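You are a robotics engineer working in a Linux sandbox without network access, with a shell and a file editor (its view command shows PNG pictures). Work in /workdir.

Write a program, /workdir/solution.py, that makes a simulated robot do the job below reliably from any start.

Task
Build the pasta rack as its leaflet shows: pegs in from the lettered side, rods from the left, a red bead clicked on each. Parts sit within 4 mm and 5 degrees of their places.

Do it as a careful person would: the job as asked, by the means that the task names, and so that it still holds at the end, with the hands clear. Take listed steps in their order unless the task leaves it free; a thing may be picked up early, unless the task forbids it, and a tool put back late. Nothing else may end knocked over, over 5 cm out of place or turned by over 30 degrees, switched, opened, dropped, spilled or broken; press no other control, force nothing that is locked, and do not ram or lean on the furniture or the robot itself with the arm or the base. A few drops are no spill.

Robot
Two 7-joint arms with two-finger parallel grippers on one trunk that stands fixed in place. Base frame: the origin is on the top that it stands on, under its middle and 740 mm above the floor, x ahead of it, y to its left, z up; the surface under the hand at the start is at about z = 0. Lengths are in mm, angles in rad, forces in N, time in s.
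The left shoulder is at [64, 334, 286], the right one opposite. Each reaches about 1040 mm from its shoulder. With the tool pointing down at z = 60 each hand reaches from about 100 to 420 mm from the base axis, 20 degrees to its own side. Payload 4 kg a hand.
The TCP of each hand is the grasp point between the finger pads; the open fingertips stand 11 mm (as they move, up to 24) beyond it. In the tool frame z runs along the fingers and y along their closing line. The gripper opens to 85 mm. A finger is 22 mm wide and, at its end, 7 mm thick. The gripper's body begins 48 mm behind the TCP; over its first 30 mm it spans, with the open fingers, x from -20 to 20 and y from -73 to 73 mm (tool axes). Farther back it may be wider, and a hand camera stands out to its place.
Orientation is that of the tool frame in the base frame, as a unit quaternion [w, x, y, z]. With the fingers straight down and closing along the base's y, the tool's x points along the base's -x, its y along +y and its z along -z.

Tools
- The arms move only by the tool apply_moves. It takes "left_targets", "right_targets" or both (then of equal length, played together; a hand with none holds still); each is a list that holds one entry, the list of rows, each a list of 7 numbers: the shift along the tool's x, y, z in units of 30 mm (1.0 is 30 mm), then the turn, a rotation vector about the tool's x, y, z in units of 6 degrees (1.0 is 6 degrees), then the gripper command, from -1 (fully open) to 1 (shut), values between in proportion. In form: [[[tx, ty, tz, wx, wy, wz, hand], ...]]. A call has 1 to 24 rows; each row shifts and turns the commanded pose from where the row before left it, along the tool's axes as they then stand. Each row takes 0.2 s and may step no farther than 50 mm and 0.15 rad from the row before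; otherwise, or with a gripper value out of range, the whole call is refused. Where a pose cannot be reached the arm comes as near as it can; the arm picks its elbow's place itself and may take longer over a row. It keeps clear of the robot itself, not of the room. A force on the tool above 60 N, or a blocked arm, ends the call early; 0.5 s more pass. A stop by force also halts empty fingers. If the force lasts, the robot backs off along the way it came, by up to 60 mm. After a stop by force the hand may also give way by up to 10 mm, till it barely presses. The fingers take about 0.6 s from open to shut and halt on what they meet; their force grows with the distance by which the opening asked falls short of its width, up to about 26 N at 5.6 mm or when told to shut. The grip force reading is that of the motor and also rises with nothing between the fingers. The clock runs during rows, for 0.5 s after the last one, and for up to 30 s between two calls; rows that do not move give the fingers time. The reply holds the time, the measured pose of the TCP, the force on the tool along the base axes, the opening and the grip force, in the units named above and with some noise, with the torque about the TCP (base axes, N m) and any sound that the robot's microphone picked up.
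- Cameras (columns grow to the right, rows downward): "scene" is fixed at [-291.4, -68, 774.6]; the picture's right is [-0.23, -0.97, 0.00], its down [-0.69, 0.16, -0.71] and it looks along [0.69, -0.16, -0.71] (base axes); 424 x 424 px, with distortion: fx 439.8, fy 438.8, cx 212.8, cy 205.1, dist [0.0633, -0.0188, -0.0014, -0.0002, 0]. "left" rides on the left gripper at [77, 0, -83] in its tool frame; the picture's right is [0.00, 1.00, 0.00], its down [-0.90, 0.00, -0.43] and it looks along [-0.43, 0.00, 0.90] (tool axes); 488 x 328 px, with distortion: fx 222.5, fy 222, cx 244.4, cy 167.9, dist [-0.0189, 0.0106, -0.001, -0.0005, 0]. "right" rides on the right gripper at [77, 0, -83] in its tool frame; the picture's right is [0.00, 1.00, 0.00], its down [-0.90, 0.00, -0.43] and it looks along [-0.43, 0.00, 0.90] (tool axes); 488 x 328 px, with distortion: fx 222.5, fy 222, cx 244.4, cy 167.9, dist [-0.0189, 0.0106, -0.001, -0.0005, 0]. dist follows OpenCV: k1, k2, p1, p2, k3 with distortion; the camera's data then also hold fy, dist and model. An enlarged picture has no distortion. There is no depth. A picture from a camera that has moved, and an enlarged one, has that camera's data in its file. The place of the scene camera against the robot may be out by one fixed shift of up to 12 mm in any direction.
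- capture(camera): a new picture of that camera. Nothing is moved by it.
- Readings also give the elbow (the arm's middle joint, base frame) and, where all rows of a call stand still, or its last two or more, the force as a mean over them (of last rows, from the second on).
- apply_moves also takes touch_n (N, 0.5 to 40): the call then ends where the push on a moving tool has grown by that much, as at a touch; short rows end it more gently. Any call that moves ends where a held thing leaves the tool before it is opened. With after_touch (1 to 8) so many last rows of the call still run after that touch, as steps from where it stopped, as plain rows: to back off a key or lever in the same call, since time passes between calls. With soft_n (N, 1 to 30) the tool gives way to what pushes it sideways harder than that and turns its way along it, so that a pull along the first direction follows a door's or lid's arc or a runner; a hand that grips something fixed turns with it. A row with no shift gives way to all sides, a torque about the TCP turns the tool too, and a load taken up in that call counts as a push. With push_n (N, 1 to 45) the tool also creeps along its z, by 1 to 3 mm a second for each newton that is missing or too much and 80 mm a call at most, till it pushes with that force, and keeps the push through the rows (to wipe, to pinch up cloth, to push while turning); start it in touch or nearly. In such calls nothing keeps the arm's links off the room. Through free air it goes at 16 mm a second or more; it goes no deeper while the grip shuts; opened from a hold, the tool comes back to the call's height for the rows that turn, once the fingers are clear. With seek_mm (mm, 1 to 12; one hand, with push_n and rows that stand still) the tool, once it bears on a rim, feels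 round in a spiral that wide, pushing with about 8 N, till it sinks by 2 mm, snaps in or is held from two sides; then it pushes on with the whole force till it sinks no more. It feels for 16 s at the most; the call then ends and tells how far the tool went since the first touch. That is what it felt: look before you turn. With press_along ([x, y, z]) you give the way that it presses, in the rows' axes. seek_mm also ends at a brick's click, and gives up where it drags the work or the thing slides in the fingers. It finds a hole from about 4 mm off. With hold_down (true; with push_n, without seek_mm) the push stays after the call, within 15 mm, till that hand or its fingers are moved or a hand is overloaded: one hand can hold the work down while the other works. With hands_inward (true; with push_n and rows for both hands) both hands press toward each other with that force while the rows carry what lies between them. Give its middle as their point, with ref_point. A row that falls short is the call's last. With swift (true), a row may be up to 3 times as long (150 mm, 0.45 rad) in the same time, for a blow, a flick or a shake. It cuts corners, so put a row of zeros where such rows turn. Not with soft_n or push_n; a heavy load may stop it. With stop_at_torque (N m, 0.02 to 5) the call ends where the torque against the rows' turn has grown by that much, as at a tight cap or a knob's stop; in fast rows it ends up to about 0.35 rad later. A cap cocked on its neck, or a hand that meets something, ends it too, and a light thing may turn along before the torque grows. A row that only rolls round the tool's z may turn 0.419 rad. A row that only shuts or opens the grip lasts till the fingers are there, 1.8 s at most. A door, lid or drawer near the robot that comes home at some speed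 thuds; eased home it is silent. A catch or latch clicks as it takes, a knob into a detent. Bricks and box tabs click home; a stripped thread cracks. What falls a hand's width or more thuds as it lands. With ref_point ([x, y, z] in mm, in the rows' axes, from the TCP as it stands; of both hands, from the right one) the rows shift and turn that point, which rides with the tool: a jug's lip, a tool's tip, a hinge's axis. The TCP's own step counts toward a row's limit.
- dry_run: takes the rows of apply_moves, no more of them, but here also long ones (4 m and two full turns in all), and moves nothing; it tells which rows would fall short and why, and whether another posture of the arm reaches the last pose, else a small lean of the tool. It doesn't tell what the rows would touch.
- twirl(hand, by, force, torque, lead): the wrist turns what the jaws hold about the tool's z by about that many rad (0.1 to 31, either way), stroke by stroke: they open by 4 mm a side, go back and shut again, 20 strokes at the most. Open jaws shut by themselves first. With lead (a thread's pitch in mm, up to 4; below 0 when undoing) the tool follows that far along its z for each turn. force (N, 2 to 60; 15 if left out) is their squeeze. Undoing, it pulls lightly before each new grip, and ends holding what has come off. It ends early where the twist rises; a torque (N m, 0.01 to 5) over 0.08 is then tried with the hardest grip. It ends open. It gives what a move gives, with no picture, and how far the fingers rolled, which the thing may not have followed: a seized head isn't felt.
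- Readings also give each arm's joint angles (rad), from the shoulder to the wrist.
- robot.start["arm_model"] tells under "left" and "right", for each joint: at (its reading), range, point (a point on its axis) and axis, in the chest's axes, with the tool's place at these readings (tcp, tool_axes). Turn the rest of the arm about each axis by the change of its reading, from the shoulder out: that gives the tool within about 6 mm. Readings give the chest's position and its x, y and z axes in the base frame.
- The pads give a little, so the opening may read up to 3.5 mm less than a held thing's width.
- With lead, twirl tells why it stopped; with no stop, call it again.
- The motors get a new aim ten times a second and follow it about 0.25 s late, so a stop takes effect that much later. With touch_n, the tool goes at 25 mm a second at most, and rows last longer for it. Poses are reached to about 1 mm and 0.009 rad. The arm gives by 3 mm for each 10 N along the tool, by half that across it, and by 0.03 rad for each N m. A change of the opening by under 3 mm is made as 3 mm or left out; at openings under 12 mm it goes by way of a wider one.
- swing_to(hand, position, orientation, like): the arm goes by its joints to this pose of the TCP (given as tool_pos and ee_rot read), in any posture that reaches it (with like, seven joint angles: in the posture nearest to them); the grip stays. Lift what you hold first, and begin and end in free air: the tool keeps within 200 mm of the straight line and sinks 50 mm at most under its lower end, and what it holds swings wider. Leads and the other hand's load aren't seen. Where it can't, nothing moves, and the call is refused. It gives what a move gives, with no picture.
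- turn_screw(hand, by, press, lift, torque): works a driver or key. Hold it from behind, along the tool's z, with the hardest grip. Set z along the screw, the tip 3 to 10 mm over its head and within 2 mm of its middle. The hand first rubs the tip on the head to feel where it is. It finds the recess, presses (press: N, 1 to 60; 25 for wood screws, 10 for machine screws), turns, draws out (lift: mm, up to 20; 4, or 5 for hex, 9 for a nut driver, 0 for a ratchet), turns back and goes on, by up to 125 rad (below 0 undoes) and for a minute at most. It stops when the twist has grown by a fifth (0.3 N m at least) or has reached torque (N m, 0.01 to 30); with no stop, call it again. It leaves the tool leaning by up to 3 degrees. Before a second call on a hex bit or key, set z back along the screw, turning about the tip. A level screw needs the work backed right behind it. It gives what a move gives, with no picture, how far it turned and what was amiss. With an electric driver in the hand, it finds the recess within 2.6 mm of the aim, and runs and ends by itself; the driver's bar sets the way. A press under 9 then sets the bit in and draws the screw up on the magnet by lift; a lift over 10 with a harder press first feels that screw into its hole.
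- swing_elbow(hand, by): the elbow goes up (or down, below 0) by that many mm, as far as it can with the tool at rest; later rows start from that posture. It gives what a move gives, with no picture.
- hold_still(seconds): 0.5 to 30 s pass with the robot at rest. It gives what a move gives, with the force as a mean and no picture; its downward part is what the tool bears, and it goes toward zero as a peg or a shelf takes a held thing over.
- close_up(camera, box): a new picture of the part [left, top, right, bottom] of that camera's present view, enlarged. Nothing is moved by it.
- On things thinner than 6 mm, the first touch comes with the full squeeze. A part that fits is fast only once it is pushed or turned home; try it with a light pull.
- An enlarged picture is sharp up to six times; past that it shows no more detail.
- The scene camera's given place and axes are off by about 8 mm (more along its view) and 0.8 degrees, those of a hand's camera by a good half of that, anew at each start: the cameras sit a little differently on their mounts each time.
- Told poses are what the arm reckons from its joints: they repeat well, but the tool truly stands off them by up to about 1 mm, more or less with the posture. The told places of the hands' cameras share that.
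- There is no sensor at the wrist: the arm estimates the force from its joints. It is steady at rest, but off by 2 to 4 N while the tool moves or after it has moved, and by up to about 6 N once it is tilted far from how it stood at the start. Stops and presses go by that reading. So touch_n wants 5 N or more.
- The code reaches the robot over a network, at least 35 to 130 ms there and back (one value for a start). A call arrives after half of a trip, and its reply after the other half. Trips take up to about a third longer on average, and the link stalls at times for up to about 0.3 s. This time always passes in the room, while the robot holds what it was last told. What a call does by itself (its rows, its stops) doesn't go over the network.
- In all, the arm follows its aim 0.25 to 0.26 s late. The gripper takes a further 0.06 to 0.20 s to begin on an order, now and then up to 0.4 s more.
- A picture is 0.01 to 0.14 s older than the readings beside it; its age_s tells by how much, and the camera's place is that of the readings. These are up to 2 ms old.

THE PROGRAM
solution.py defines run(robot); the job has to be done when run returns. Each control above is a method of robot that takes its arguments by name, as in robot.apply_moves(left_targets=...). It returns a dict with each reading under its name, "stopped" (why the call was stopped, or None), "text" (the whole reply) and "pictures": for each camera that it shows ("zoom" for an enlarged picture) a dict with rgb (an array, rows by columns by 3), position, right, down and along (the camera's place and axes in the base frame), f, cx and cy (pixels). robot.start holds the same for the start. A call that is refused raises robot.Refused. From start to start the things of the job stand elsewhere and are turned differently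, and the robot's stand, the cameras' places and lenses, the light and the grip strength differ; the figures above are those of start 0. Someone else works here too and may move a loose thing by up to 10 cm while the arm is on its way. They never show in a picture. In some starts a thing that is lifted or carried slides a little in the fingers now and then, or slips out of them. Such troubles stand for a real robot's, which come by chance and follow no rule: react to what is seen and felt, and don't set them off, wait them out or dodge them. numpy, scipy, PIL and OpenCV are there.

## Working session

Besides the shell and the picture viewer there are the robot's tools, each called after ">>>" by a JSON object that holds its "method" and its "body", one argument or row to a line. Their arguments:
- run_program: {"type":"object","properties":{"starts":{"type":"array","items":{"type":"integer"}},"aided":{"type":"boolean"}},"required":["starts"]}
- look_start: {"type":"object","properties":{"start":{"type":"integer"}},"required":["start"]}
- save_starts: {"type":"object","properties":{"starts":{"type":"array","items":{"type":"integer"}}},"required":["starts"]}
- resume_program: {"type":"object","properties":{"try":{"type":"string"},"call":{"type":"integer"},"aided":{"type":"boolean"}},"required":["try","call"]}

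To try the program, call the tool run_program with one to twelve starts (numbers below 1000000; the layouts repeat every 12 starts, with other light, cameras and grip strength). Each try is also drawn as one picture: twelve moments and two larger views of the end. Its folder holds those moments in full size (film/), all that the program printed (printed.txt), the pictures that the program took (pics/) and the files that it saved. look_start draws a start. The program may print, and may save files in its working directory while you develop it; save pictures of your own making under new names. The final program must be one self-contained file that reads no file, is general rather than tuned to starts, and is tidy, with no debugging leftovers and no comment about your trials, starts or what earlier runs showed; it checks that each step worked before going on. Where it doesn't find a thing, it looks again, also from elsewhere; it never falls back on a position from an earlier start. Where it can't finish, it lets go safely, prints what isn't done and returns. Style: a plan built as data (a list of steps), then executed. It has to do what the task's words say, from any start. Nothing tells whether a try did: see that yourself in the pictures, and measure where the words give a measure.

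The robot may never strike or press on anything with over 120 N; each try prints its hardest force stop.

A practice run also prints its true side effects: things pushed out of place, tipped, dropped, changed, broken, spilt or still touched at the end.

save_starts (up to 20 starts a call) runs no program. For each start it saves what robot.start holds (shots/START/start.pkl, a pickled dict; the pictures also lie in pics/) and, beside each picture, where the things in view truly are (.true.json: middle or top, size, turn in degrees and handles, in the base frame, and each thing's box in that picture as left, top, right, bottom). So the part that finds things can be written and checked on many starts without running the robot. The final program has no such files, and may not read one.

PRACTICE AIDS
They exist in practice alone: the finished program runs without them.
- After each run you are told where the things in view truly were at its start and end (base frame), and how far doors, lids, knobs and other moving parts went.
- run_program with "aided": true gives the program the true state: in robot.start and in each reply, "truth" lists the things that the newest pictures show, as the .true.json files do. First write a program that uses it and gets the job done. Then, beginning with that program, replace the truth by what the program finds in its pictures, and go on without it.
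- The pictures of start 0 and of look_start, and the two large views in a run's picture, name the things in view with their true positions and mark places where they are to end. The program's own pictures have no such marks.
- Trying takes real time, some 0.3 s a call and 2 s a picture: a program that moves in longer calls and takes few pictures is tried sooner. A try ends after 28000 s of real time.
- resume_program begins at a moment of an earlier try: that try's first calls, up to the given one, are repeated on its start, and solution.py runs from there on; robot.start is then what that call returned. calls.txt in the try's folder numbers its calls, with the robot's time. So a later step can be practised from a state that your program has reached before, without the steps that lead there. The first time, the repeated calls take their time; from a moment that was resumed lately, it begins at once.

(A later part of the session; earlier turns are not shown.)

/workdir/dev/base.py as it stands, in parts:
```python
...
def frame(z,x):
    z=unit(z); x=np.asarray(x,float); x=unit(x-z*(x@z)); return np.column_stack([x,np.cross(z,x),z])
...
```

View /tmp/m.png

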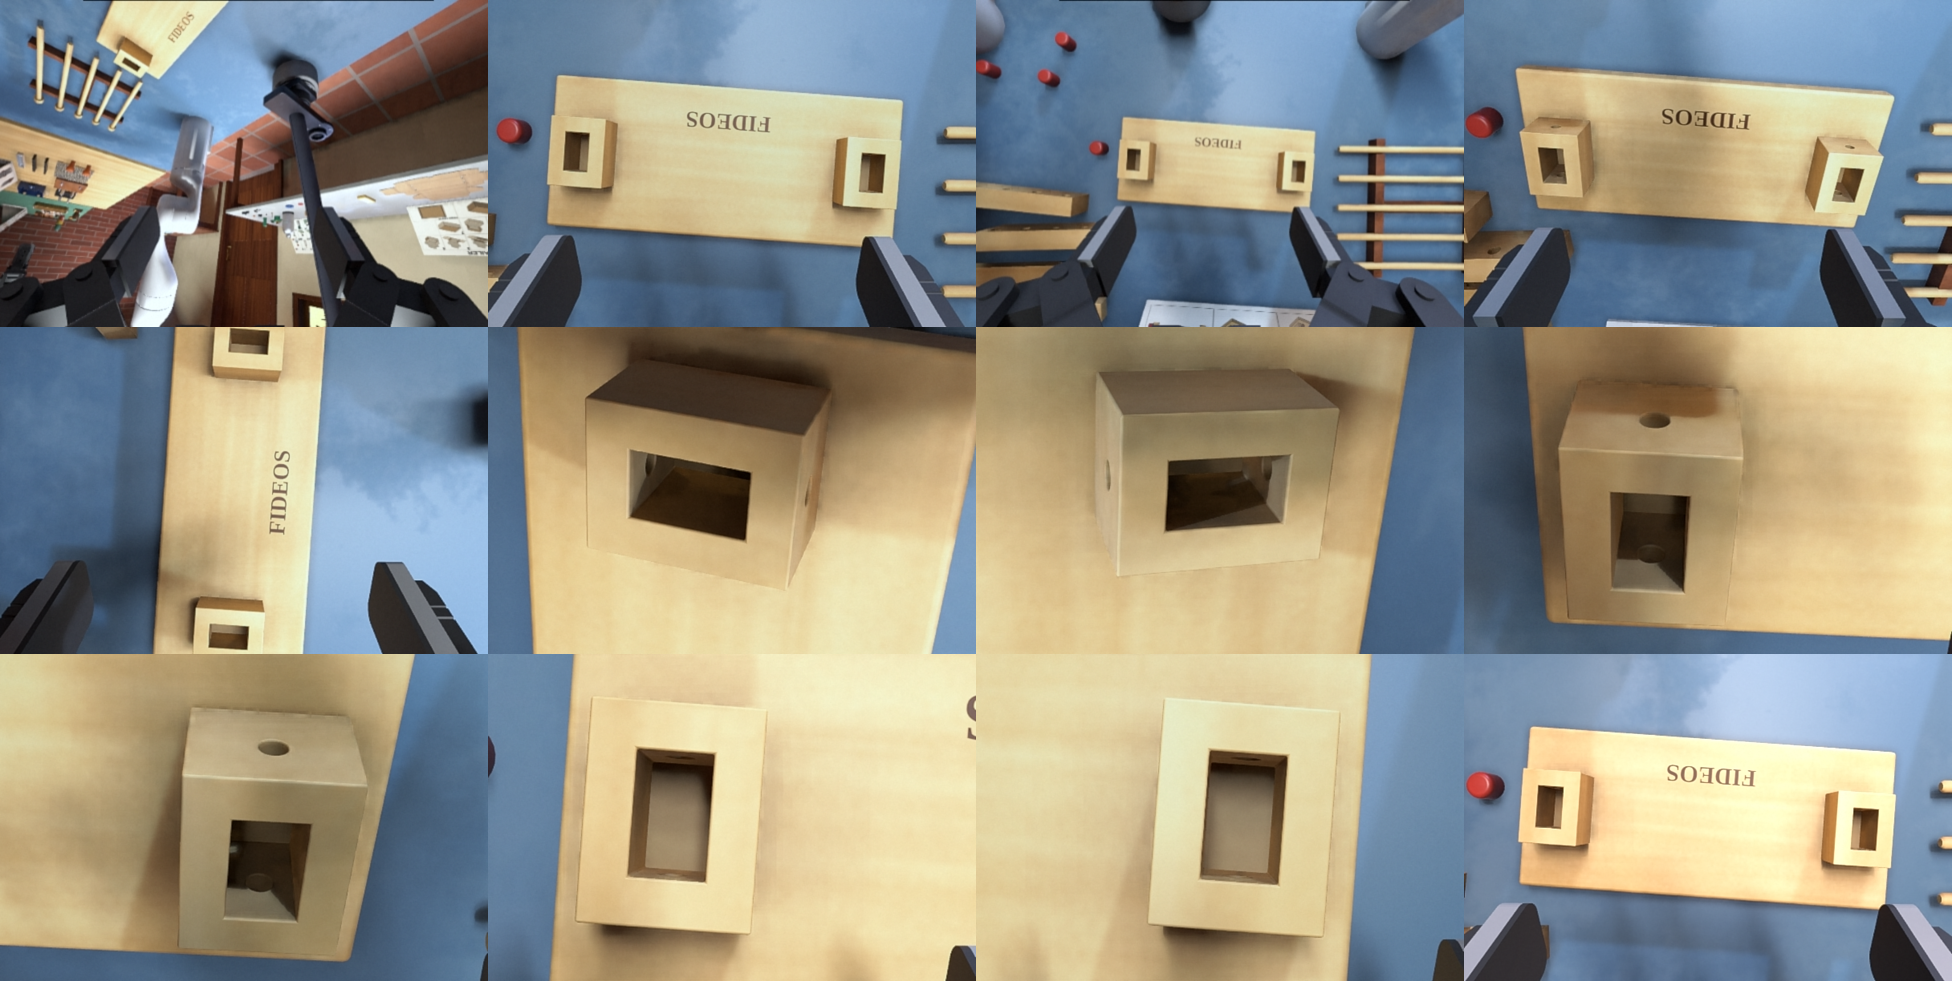

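```bash
mkdir -p /workdir/src; cd /workdir; cat > src/a_geometry.py <<'EOF'
"""Builds the pasta rack: posts, pegs, cross bars, rods and beads, in the leaflet's order.

Lengths are in mm and poses are 4 x 4 matrices. In the foot's frame x runs from left to right
as seen from the lettered side, y away from that side and z up.
"""
import itertools
from collections import namedtuple

import cv2
import numpy as np
from scipy.spatial.transform import Rotation

HANDS = ("left", "right")
X, Y, Z = np.eye(3)


class Trouble(Exception):
    """A step went wrong in a way that another attempt may mend."""


# ------------------------------------------------------------------ geometry

def unit(v):
    v = np.asarray(v, float)
    return v / np.linalg.norm(v, axis=-1, keepdims=True)


def pose(position=(0, 0, 0), axes=None):
    T = np.eye(4)
    T[:3, 3] = position
    if axes is not None:
        T[:3, :3] = axes
    return T


def shift(x=0.0, y=0.0, z=0.0):
    return pose((x, y, z))


def turn(axis, degrees):
    return pose(axes=cv2.Rodrigues(np.asarray(axis, float) * np.radians(degrees))[0])


def twist(d):
    """The pose for three shifts and a rotation vector in degrees."""
    return pose(d[:3], cv2.Rodrigues(np.radians(d[3:]))[0])


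def untwist(T):
    return np.r_[T[:3, 3], np.degrees(Rotation.from_matrix(T[:3, :3]).as_rotvec())]


def inv(T):
    return pose(-T[:3, :3].T @ T[:3, 3], T[:3, :3].T)


def carry(T, points):
    return np.asarray(points, float) @ T[:3, :3].T + T[:3, 3]


def moved(T, by):
    """T shifted along the base's axes."""
    return pose(by) @ T


def facing(position, z, x):
    """A pose with its z along z and its x as near to x as can be."""
    z = unit(z)
    x = unit(x - z * np.dot(x, z))
    return pose(position, np.column_stack([x, np.cross(z, x), z]))


def between(A, B, share):
    d = untwist(inv(A) @ B)
    return A @ twist(d * share)


def apart(A, B):
    """Distance in mm and angle in degrees from one pose to another."""
    d = untwist(inv(A) @ B)
    return np.linalg.norm(d[:3]), np.linalg.norm(d[3:])


def heading(v):
    return np.degrees(np.arctan2(v[1], v[0]))


def on_table(x, y, yaw, z=0.0):
    return shift(x, y, z) @ turn(Z, yaw)


def other(hand):
    return HANDS[1 - HANDS.index(hand)]
EOF
cat > src/c_fit.py <<'EOF'


# ------------------------------------------------------------------ pictures and edge fitting

class Loose:
    """A pose that a fit may adjust, each of its six freedoms by about its leeway."""

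    def __init__(self, T, leeway):
        self.prior, self.leeway, self.d = T, np.array(leeway, float), np.zeros(6)
        self.doubt = self.leeway.copy()

    @property
    def T(self):
        return self.prior @ twist(self.d)


class View:
    """One picture, with where its camera stood and what the robot hid in it."""

    def __init__(self, picture, mount, hand=None, tool=None, hidden=()):
        self.rgb = np.asarray(picture["rgb"])
        self.height, self.width = self.rgb.shape[:2]
        axes = np.column_stack([picture["right"], picture["down"], picture["along"]])
        self.told = pose(picture["position"], Rotation.from_matrix(axes).as_matrix())
        self.f = np.array([picture["f"], picture.get("fy", picture["f"])], float)
        self.centre = np.array([picture["cx"], picture["cy"]], float) - PIXEL_MIDDLE
        self.dist = picture.get("dist")
        self.mount, self.hand, self.tool, self.hidden = mount, hand, tool, hidden
        self.slack = Loose(np.eye(4), (0.3, 0.3, 0.3, 0.06, 0.06, 0.06))

    @property
    def camera(self):
        return self.told @ self.mount.T @ self.slack.T

    def pixels(self, q):
        """Pixels of points given in the camera's frame; far outside for what is out of sight."""
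        depth = np.maximum(q[..., 2:], 1e-3)
        xy = q[..., :2] / depth
        r2 = (xy ** 2).sum(-1, keepdims=True)
        if self.dist is not None:
            k1, k2, p1, p2 = self.dist[:4]
            x, y = xy[..., :1], xy[..., 1:]
            xy = xy * (1 + k1 * r2 + k2 * r2 ** 2) + np.concatenate(
                [2 * p1 * x * y + p2 * (r2 + 2 * x * x), 2 * p2 * x * y + p1 * (r2 + 2 * y * y)], -1)
        return np.where(r2 < 2.5, xy * self.f + self.centre, -1e4)

    def project(self, points):
        return self.pixels(carry(inv(self.camera), points))

    def inside(self, uv, border=2):
        return ((uv >= border) & (uv <= np.array([self.width, self.height]) - 1 - border)).all(-1)


def sample(image, uv):
    uv = np.asarray(uv, np.float32)
    flat = uv.reshape(-1, 2)
    rows = -(-len(flat) // 1000)
    padded = np.zeros((max(rows, 1) * 1000, 2), np.float32)
    padded[:len(flat)] = flat
    out = cv2.remap(image, padded.reshape(-1, 1000, 2), None, cv2.INTER_LINEAR, borderMode=cv2.BORDER_REPLICATE)
    return out.reshape((-1,) + image.shape[2:])[:len(flat)].reshape(uv.shape[:-1] + image.shape[2:])


def behind_box(eye, points, centre, half):
    """Whether the sight line from the eye to each point passes through an upright box."""
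    ray = points - eye
    ray = np.where(np.abs(ray) < 1e-9, 1e-9, ray)
    a, b = (centre - half - eye) / ray, (centre + half - eye) / ray
    enter, leave = np.minimum(a, b).max(-1), np.maximum(a, b).min(-1)
    return (enter < leave) & (enter < 1) & (leave > 0)


class Sight:
    """A shape in a view; place() gives its pose in that camera's frame."""

    def __init__(self, view, shape, place, screens=()):
        self.view, self.shape, self.place, self.screens = view, shape, place, screens
        self.support, self.count = 0.0, 0

    def outline(self):
        """The points of the shape's edges that should show, with their tangents and edge numbers."""
        T = self.place()
        points, tangents, edge = self.shape.outline(inv(T)[:3, 3])
        seen = carry(T, points)
        keep = self.view.inside(self.view.pixels(seen), 4)
        for shape, place, margin in list(self.screens) + list(self.view.hidden):
            back = inv(place())
            for centre, half in shape.boxes:
                keep &= ~behind_box(back[:3, 3], carry(back, seen), centre, half + margin)
        return points[keep], tangents[keep], edge[keep]

    def profiles(self, reach):
        """Edge strength across each outline point, out to reach mm on both sides."""
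        points, tangents, edge = self.outline()
        T, view = self.place(), self.view
        uv = view.pixels(carry(T, points))
        along = view.pixels(carry(T, points + tangents * 0.1)) - uv
        along /= np.linalg.norm(along, axis=1, keepdims=True) + 1e-9
        normal = along[:, ::-1] * (1, -1)
        scale = view.f[0] / np.median(carry(T, points)[:, 2]) if len(points) else 1.0
        span = max(reach * scale, 2.5)
        step = max(0.5, span / 30)
        offsets = np.arange(-np.ceil(span / step), np.ceil(span / step) + 1) * step
        image = cv2.GaussianBlur(view.rgb.astype(np.float32), (0, 0), max(0.8, step))
        line = uv[:, None] + offsets[:, None] * normal[:, None]
        gap = max(0.75, step) * normal[:, None]
        sides = [sum(sample(image, line + side * gap + k * along[:, None]) for k in (-2, 0, 2)) / 3
                 for side in (-1, 1)]
        change = (sides[1] - sides[0]) / (np.maximum(sides[0], sides[1]).mean(-1, keepdims=True) + 25)
        grey = change.mean(-1)
        strength = np.sqrt(grey ** 2 + 4 * ((change - grey[..., None]) ** 2).mean(-1))
        steep = np.linalg.norm(sides[1] - sides[0], axis=-1)
        strength[~view.inside(line)] = 0
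        return points, edge, uv, normal, offsets, strength, steep, scale

    def match(self, reach):
        """Pairs each outline point with the likeliest edge in the picture."""
        points, edge, uv, normal, offsets, strength, steep, self.scale = self.profiles(reach)
        peak = np.zeros_like(strength)
        peak[:, 1:-1] = (steep[:, 1:-1] >= steep[:, :-2]) & (steep[:, 1:-1] > steep[:, 2:])
        worth = np.sqrt(np.minimum(strength, 0.25))
        shared = np.zeros_like(worth)
        for number in np.unique(edge):
            rows = edge == number
            shared[rows] = cv2.blur(worth[rows], (3, 9))
        score = peak * (strength > 0.02) * worth * shared * np.exp(-0.8 * (offsets / offsets[-1]) ** 2)
        best = np.clip(score.argmax(1), 1, len(offsets) - 2)
        rows = np.arange(len(points))
        found = score[rows, best] > 0
        a, b, c = (steep[rows, best + k] for k in (-1, 0, 1))
        fine = np.clip(0.5 * (a - c) / np.minimum(a - 2 * b + c, -1e-6), -0.5, 0.5)
        offset = offsets[best] + fine * (offsets[1] - offsets[0])
        self.count = len(points)
        self.points, self.normal, self.edge = points[found], normal[found], edge[found]
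        self.target = (uv + offset[:, None] * normal)[found]
        self.trust = np.minimum(strength[rows, best][found] / 0.1, 1.0)

    def errors(self):
        return ((self.view.pixels(carry(self.place(), self.points)) - self.target) * self.normal).sum(1)


def fit(sights, looses, reaches=(5, 3, 1.5, 1, 0.7)):
    """Adjusts the loose poses till the shapes' edges lie on the pictures' edges."""
    free = [(loose, k) for loose in looses for k in range(6) if loose.leeway[k] > 0]
    leeway = np.array([loose.leeway[k] for loose, k in free])
    for reach in reaches:
        for sight in sights:
            sight.match(reach)
        scale = np.concatenate([np.full(len(s.points), s.scale) for s in sights])
        trust = np.concatenate([s.trust for s in sights])
        noise = 1.5 + 0.6 * scale
        errors = np.concatenate([s.errors() for s in sights])
        slopes = np.zeros((len(errors), len(free)))
        for column, (loose, k) in enumerate(free):
            loose.d[k] += 0.01
            slopes[:, column] = (np.concatenate([s.errors() for s in sights]) - errors) / 0.01
            loose.d[k] -= 0.01
        slopes[np.abs(slopes) > 1e3] = 0
        now = np.array([loose.d[k] for loose, k in free])
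        step = np.zeros(len(free))
        for share in (1.0, 0.6, 0.4, 0.3, 0.25, 0.25):
            width = np.maximum(share * reach * scale, 0.6)
            weight = trust / noise ** 2 / (1 + ((errors + slopes @ step) / width) ** 2) ** 2
            hessian = slopes.T @ (slopes * weight[:, None]) + np.diag(leeway ** -2)
            step = -np.linalg.solve(hessian, slopes.T @ (weight * errors) + now / leeway ** 2)
        for (loose, k), change, doubt in zip(free, step, np.sqrt(np.diag(np.linalg.inv(hessian)))):
            loose.d[k] += change
            loose.doubt[k] = doubt
    for sight in sights:
        close = np.abs(sight.errors()) < 0.7 + 0.3 * sight.scale
        sight.support = float((close * np.minimum(2 * sight.trust, 1)).sum() / max(sight.count, 1))
    return sum(s.support * s.count for s in sights) / max(sum(s.count for s in sights), 1)
EOF
cat > src/b_shapes.py <<'EOF'


# ------------------------------------------------------------------ the parts' shapes

class Shape:
    """A wire model made of blocks, rings and round bars, with boxes that stand for its bulk."""

    def __init__(self, spacing=3.0):
        self.spacing, self.boxes, self.solid, self.rounds = spacing, [], [], []
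        self.marks = np.zeros((0, 13))

    def mark(self, points, tangents, side_a, side_b):
        number = self.marks[-1, 12] + 1 if len(self.marks) else 0
        columns = [np.broadcast_to(c, points.shape) for c in (points, tangents, side_a, side_b)]
        self.marks = np.vstack([self.marks, np.column_stack(columns + [np.full(len(points), number)])])
        return self

    def edge(self, a, b, side_a, side_b):
        """A straight edge that shows while either of the two faces at it does."""
        a, b = np.asarray(a, float), np.asarray(b, float)
        count = max(4, int(np.linalg.norm(b - a) / self.spacing))
        return self.mark(a + (b - a) * ((np.arange(count) + 0.8) / (count + 0.6))[:, None], unit(b - a), side_a, side_b)

    def bulk(self, centre, size):
        self.boxes.append((np.array(centre, float), np.array(size, float) / 2))
        return self

    def block(self, centre, size, skip=lambda middle: False):
        self.bulk(centre, size)
        centre, half = self.boxes[-1]
        self.solid.append((centre, half))
        for k, a, b in itertools.product(range(3), (-1, 1), (-1, 1)):
            along, side_a, side_b = np.eye(3)[k], a * np.eye(3)[(k + 1) % 3], b * np.eye(3)[(k + 2) % 3]
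            middle = centre + half * (side_a + side_b)
            if not skip(middle):
                self.edge(middle - half * along, middle + half * along, side_a, side_b)
        return self

    def window(self, centre, half_a, half_b, normal):
        """The rim of a rectangular opening in a face."""
        for a, b in ((half_a, half_b), (half_b, half_a)):
            for side in (-1, 1):
                self.edge(centre + side * a - b, centre + side * a + b, normal, normal)
        return self

    def ring(self, centre, normal, radius, rim=False):
        """The mouth of a hole, or with rim the edge round the end of a round bar."""
        axes = facing(centre, normal, np.roll(np.abs(normal), 1))[:3, :3]
        angle = np.linspace(0, 2 * np.pi, max(20, int(4 * radius)), endpoint=False)[:, None]
        outward = np.cos(angle) * axes[:, 0] + np.sin(angle) * axes[:, 1]
        return self.mark(centre + radius * outward, np.cross(normal, outward), normal, outward if rim else normal)

    def round(self, radius, low, high):
        """A round bar along z."""
        self.rounds.append((radius, low, high))
        return self.bulk((0, 0, (low + high) / 2), (2 * radius, 2 * radius, high - low))

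    def outline(self, eye):
        marks = self.marks
        to_eye = unit(eye - marks[:, :3])
        marks = marks[np.maximum((to_eye * marks[:, 6:9]).sum(1), (to_eye * marks[:, 9:12]).sum(1)) > 0.12]
        points, tangents, edge = [marks[:, :3]], [marks[:, 3:6]], [marks[:, 12]]
        away, bearing = np.hypot(eye[0], eye[1]), np.arctan2(eye[1], eye[0])
        for k, ((radius, low, high), side) in enumerate(itertools.product(self.rounds, (-1, 1))):
            if away > radius:
                angle = bearing + side * np.arccos(radius / away)
                z = np.linspace(low + 2.5, high - 2.5, max(8, int((high - low) / self.spacing)))
                points.append(radius * np.array([np.cos(angle), np.sin(angle), 0]) + z[:, None] * Z)
                tangents.append(np.tile(Z, (len(z), 1)))
                edge.append(np.full(len(z), -1.0 - k))
        points, tangents, edge = np.vstack(points), np.vstack(tangents), np.concatenate(edge)
        keep = np.ones(len(points), bool)
        for centre, half in self.solid:
            keep &= ~behind_box(eye, points, centre, half - 0.15)
        for radius, low, high in self.rounds:
            for z in np.linspace(low + 0.3, high - 0.3, 5):
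                share = (z - eye[2]) / (points[:, 2] - eye[2] + 1e-9)
                crossing = eye[:2] + share[:, None] * (points[:, :2] - eye[:2])
                keep &= ~((share > 0) & (share < 1) & (np.linalg.norm(crossing, axis=1) < radius - 0.3))
        return points[keep], tangents[keep], edge[keep]


PIXEL_MIDDLE = 0.0
EOF
cat > dev/lib.py <<'EOF'
import glob,pickle,sys,time,json
for _f in sorted(glob.glob('/workdir/src/*.py')): exec(compile(open(_f).read(),_f,'exec'))
np.set_printoptions(precision=2, suppress=True, linewidth=170)
def draw(sights,sc=2,gamma=1):
    v=sights[0].view
    im=cv2.resize((255*(v.rgb/255.)**gamma).astype(np.uint8),None,fx=sc,fy=sc,interpolation=cv2.INTER_CUBIC)
    for s in sights:
        p,_,_=s.outline()
        for u in v.pixels(carry(s.place(),p)): cv2.circle(im,tuple(int(a) for a in ((u+.5)*sc-.5)*16),16,(0,255,0),-1,cv2.LINE_AA,4)
        if hasattr(s,'target'):
            for u,e in zip(s.target,s.errors()):
                if abs(e)>1: cv2.circle(im,tuple(int(a) for a in ((u+.5)*sc-.5)*16),16,(255,0,255),-1,cv2.LINE_AA,4)
    return im
def mont(ims,cols,out='/tmp/m.png'):
    h=max(i.shape[0] for i in ims);w=max(i.shape[1] for i in ims)
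    m=np.zeros((h*(-(-len(ims)//cols)),w*cols,3),np.uint8)
    for k,i in enumerate(ims): m[k//cols*h:k//cols*h+i.shape[0],k%cols*w:k%cols*w+i.shape[1]]=i if i.ndim==3 else i[...,None]
    cv2.imwrite(out,m[...,::-1])
def dimfit(sights,looses,make,dims,names,reaches=(2,1,1,.7,.7),sig=3):
    """joint fit of poses and dimensions (dev only)"""
    dims=np.array(dims,float)
    for reach in reaches:
        for s in sights: s.shape=make(dims)[s.key]
        fit(sights,looses,(reach,))
        for s in sights: s.match(reach)
        free=[(l,k) for l in looses for k in range(6) if l.leeway[k]>0]
        err=lambda: np.concatenate([s.errors() for s in sights]); e=err(); J=[]
        for l,k in free:
            l.d[k]+=.01;J.append((err()-e)/.01);l.d[k]-=.01
        for k in range(len(dims)):
            d=dims.copy();d[k]+=.002;new=make(d);col=[]
            for s in sights:
                eye=inv(s.place())[:3,3]
                P=np.vstack([new[s.key].marks[:,:3],new[s.key].outline(eye)[0]])
                if not len(s.points): continue
                from scipy.spatial import cKDTree
                idx=cKDTree(P).query(s.points)[1]; old=s.points; e0=s.errors(); ok=np.linalg.norm(P[idx]-old,axis=1)<.01
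                s.points=P[idx]; col.append((s.errors()-e0)/.002*ok); s.points=old
            J.append(np.concatenate(col))
        J=np.array(J).T; lee=np.r_[[l.leeway[k] for l,k in free],[sig]*len(dims)]; now=np.r_[[l.d[k] for l,k in free],np.zeros(len(dims))]
        sc=np.concatenate([np.full(len(s.points),s.scale) for s in sights]);tr=np.concatenate([s.trust for s in sights]); st=np.zeros(len(lee))
        for sh in (1,.6,.4,.3,.25):
            w=tr/(1.5+.6*sc)**2/(1+((e+J@st)/np.maximum(sh*reach*sc,.6))**2)**2
            H=J.T@(J*w[:,None])+np.diag(lee**-2); st=-np.linalg.solve(H,J.T@(w*e)+now/lee**2)
        for (l,k),c in zip(free,st): l.d[k]+=c
        dims+=st[len(free):]
    for s in sights: s.shape=make(dims)[s.key]
    print('support',fit(sights,looses,(.7,)))
    for n,d,s in zip(names,dims,np.sqrt(np.diag(np.linalg.inv(H)))[len(free):]): print('  %s %.2f +- %.2f'%(n,d,s))
    return dims
EOF
cat > dev/footdims.py <<'EOF'
exec(open('/workdir/dev/lib.py').read())
PIXEL_MIDDLE=float(sys.argv[1])
st,data=pickle.load(open('runs/005_start10/data.pkl','rb'))
names='plate sx ox oy ix iy hz hr top W'.split()
def make(d):
    pl,sx,ox,oy,ix,iy,hz,hr,top,W=d
    s=Shape().block((0,0,pl/2),(300,W,pl))
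    for x in (-sx,sx):
        s.block((x,0,(pl+top)/2),(ox,oy,top-pl)).window(np.array([x,0,top]),X*ix/2,Y*iy/2,Z)
        for k in (-1,1): s.ring(np.array([x,k*oy/2,hz]),k*Y,hr)
    return {'foot':s}
dims=[14,115,43,55,19,31,36,3.7,54,130]
foot=Loose(on_table(283,58,-94),(3,3,1,.1,.1,1))
mounts={h:Loose(np.eye(4),(4,4,4,.5,.5,.5)) for h in HANDS}
S=[]
for tag,h,P,r in data[7:]:
    v=View(P,mounts[h]); s=Sight(v,make(dims)['foot'],lambda v=v: inv(v.camera)@foot.T); s.key='foot'; s.tag=tag+h; S.append(s)
L=[foot]+list(mounts.values())
t=time.time()
print(fit([s for s in S if s.view.f[0]<450],L,(14,10,6,4,3)),time.time()-t)
print(fit(S,L,(5,3,2)))
L+=[s.view.slack for s in S]
dims=dimfit(S,L,make,dims,names,(3,3,2,2,1,1,.7))
print(foot.d,[m.d for m in mounts.values()])
for s in S: print(s.tag,s.count,round(s.support,2),s.view.slack.d)
mont([draw([s],1.5) for s in S[:9:2]+S[3:4]],3)
EOF
python3 dev/footdims.py 0
```

```text
0.6833556966752953 0.30713486671447754
0.576616769549416
support 0.9519255907962676
  plate 16.60 +- 0.62
  sx 115.40 +- 0.08
  ox 42.00 +- 0.11
  oy 53.71 +- 0.13
  ix 18.70 +- 0.13
  iy 30.63 +- 0.20
  hz 36.75 +- 0.64
  hr 3.59 +- 0.15
  top 51.54 +- 0.58
  W 129.11 +- 0.14
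[ 0.56 -0.23  1.91  0.    0.01  0.18] [array([ 1.82,  0.61, 14.58,  0.06, -0.33, -0.17]), array([ 3.8 , -1.23, -4.01, -0.51,  0.24, -0.25])]
foot0right 512 0.97 [ 0.08  0.09 -0.05 -0.02  0.02  0.01]
fullright 512 0.95 [ 0.13  0.17  0.01 -0.04  0.03  0.  ]
foot1right 708 0.97 [ 0.04 -0.01  0.01  0.01  0.01  0.01]
foot2right 386 0.99 [-0.08  0.03  0.02 -0.   -0.03 -0.02]
foot3right 255 0.77 [ 0.06 -0.04  0.02  0.01  0.01 -0.  ]
foot4right 215 0.86 [-0.23 -0.15  0.01  0.02 -0.04 -0.  ]
foot5right 230 0.92 [-0.21 -0.17  0.02  0.03 -0.03 -0.  ]
foot6right 224 0.98 [ 0.18 -0.02 -0.    0.    0.02  0.  ]
foot7right 125 0.98 [-0.14 -0.02 -0.02  0.   -0.02 -0.  ]
foot8right 125 0.88 [ 0.19  0.11 -0.02 -0.01  0.02  0.  ]
foot0left 510 0.98 [-0.06 -0.14  0.02  0.03 -0.02  0.  ]
fullleft 510 0.97 [ 0.02 -0.05  0.02  0.01  0.    0.  ]
foot1left 708 0.97 [-0.04  0.03 -0.06 -0.01 -0.01  0.  ]
foot2left 708 0.97 [-0.03  0.04  0.04 -0.01 -0.01 -0.  ]
foot3left 187 0.99 [-0.08  0.01 -0.03 -0.   -0.01 -0.  ]
foot4left 211 0.95 [ 0.15  0.23  0.   -0.03  0.02  0.  ]
foot5left 177 0.86 [ 0.09  0.01  0.02  0.    0.02 -0.01]
foot6left 223 0.95 [ 0.05 -0.05  0.    0.01  0.01  0.  ]
foot7left 162 0.89 [-0.01 -0.05  0.04  0.01  0.    0.  ]
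foot8left 122 0.96 [-0.08 -0.02  0.03  0.   -0.01 -0.  ]
```

View /tmp/m.png

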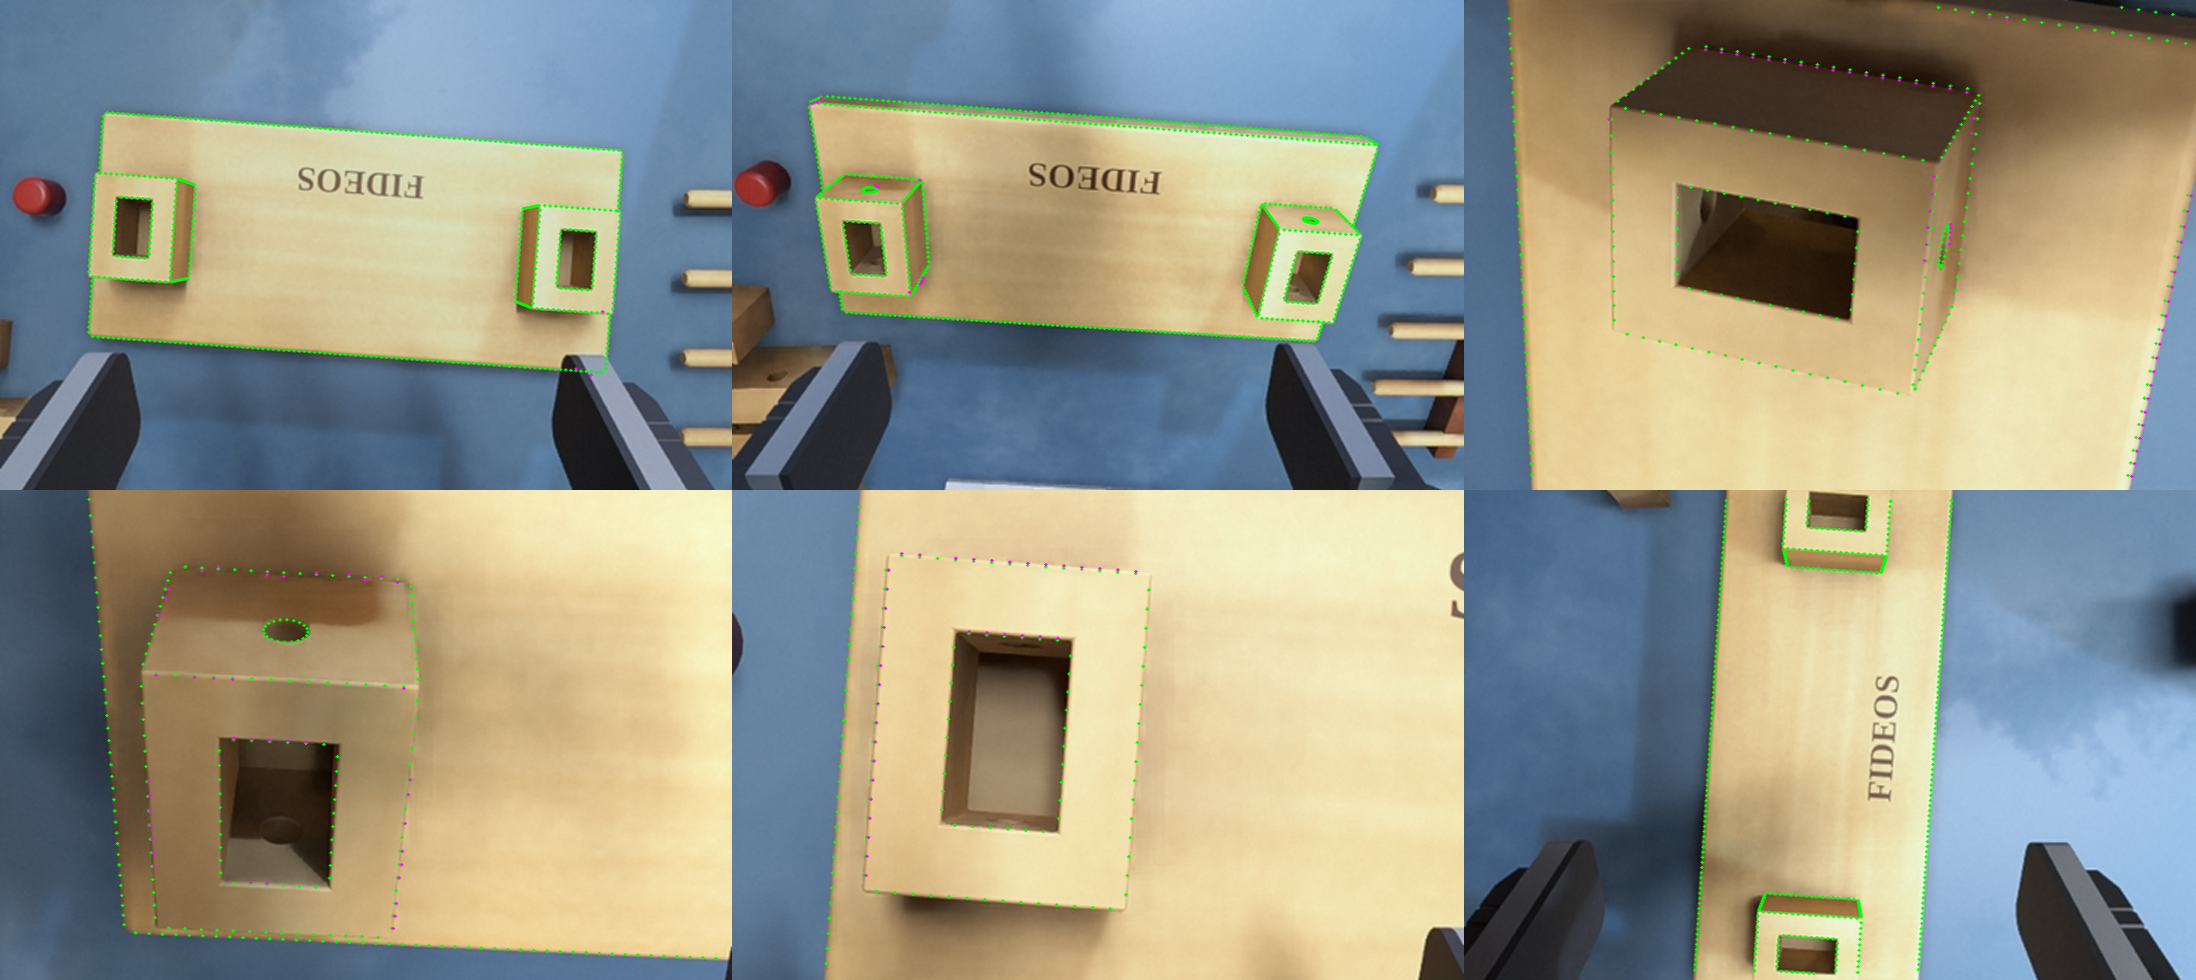

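```bash
cd /workdir; cat > dev/footdims.py <<'EOF'
exec(open('/workdir/dev/lib.py').read())
PIXEL_MIDDLE=float(sys.argv[1])
st,data=pickle.load(open('runs/005_start10/data.pkl','rb'))
names='plate sx ox oy ix iy hz hr top W L low'.split()
def make(d):
    pl,sx,ox,oy,ix,iy,hz,hr,top,W,L,low=d
    s=Shape().block((0,0,(pl+low)/2),(L,W,pl-low))
    for x in (-sx,sx):
        s.block((x,0,(pl+top)/2),(ox,oy,top-pl),skip=lambda m:m[2]<20).window(np.array([x,0,top]),X*ix/2,Y*iy/2,Z)
        for k in (-1,1): s.ring(np.array([x,k*oy/2,hz]),k*Y,hr)
    return {'foot':s}
dims=[18,115,42,54,18.8,30.8,38,3.6,54,129,299,0.5]
foot=Loose(on_table(283,58,-94),(3,3,0,.1,.1,1))
mounts={h:Loose(np.eye(4),(4,4,10,.5,.5,.5)) for h in HANDS}
foc={h:Loose(np.eye(4),(float(sys.argv[2]),0,0,0,0,0)) for h in HANDS}
class V(View):
    def pixels(self,q): return View.pixels(self,q*(1,1,1/(1+foc[self.hand].d[0]/100)))
S=[]
for tag,h,P,r in data[7:]:
    v=V(P,mounts[h],h); s=Sight(v,make(dims)['foot'],lambda v=v: inv(v.camera)@foot.T); s.key='foot'; s.tag=tag+h; S.append(s)
L=[foot]+list(mounts.values())
print(fit([s for s in S if s.view.f[0]<450],L,(14,10,6,4,3)))
print(fit(S,L,(5,3,2)))
L+=[s.view.slack for s in S]+list(foc.values())
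dims=dimfit(S,L,make,dims,names,(2,2,1,1,.7))
print(foot.d,[m.d for m in mounts.values()],[m.doubt for m in mounts.values()],[(f.d[0],f.doubt[0]) for f in foc.values()])
for s in S[:2]+S[10:12]: print(s.tag,s.count,round(s.support,2),s.view.slack.d)
EOF
python3 dev/footdims.py 0 0;python3 dev/footdims.py 0.5 0 | tail -5; python3 dev/footdims.py 0 2
```

```text
0.953028572397976
0.8802931766052138
support 0.9656721543777042
  plate 18.20 +- 0.43
  sx 115.08 +- 0.17
  ox 41.96 +- 0.13
  oy 53.59 +- 0.16
  ix 18.64 +- 0.13
  iy 30.54 +- 0.20
  hz 38.86 +- 0.48
  hr 3.60 +- 0.15
  top 53.53 +- 0.41
  W 129.22 +- 0.25
  L 299.49 +- 0.51
  low 4.15 +- 0.71
[ 0.51 -0.19  0.    0.02  0.02  0.17] [array([ 1.54,  0.77, 15.27,  0.07, -0.28, -0.14]), array([ 3.82, -0.9 , -3.32, -0.47,  0.24, -0.22])] [array([0.4 , 0.42, 0.19, 0.09, 0.08, 0.09]), array([0.39, 0.41, 0.22, 0.09, 0.08, 0.09])] [(np.float64(0.0), np.float64(0.0)), (np.float64(0.0), np.float64(0.0))]
foot0right 472 0.97 [ 0.09  0.07 -0.08 -0.02  0.02  0.  ]
fullright 472 0.95 [ 0.14  0.15 -0.03 -0.04  0.03  0.  ]
foot0left 470 0.98 [-0.05 -0.16 -0.04  0.03 -0.02  0.  ]
fullleft 470 0.96 [ 0.02 -0.07 -0.03  0.01  0.   -0.  ]
[ 0.48 -0.15  0.    0.01 -0.01  0.17] [array([ 1.64,  0.88, 15.63,  0.17, -0.35, -0.16]), array([ 3.98, -0.74, -2.97, -0.36,  0.15, -0.23])] [array([0.4 , 0.41, 0.19, 0.09, 0.08, 0.09]), array([0.39, 0.42, 0.22, 0.09, 0.08, 0.09])] [(np.float64(0.0), np.float64(0.0)), (np.float64(0.0), np.float64(0.0))]
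foot0right 472 0.96 [ 0.1   0.11 -0.08 -0.03  0.02  0.  ]
fullright 472 0.95 [ 0.06  0.07 -0.03 -0.02  0.01  0.  ]
foot0left 470 0.98 [-0.06 -0.13 -0.05  0.02 -0.02  0.  ]
fullleft 470 0.96 [-0.08 -0.15 -0.03  0.03 -0.02  0.  ]
0.953028572397976
0.8802931766052138
support 0.9661635906207225
  plate 18.21 +- 0.43
  sx 115.08 +- 0.18
  ox 41.95 +- 0.14
  oy 53.57 +- 0.16
  ix 18.63 +- 0.13
  iy 30.53 +- 0.20
  hz 38.88 +- 0.48
  hr 3.59 +- 0.15
  top 53.52 +- 0.41
  W 129.22 +- 0.26
  L 299.46 +- 0.52
  low 4.16 +- 0.71
[ 0.52 -0.19  0.    0.02  0.02  0.17] [array([ 1.52,  0.78, 15.32,  0.08, -0.27, -0.14]), array([ 3.81, -0.89, -2.69, -0.46,  0.24, -0.22])] [array([0.4 , 0.42, 0.83, 0.09, 0.08, 0.09]), array([0.39, 0.41, 1.11, 0.09, 0.08, 0.09])] [(np.float64(-0.00917506088577843), np.float64(0.311803198405869)), (np.float64(-0.20418500521742547), np.float64(0.3817700845617141))]
foot0right 472 0.97 [ 0.09  0.07 -0.07 -0.02  0.02  0.  ]
fullright 472 0.95 [ 0.14  0.15 -0.01 -0.04  0.03  0.  ]
foot0left 470 0.98 [-0.05 -0.16 -0.04  0.03 -0.02  0.  ]
fullleft 470 0.96 [ 0.02 -0.07 -0.03  0.01  0.   -0.  ]
```

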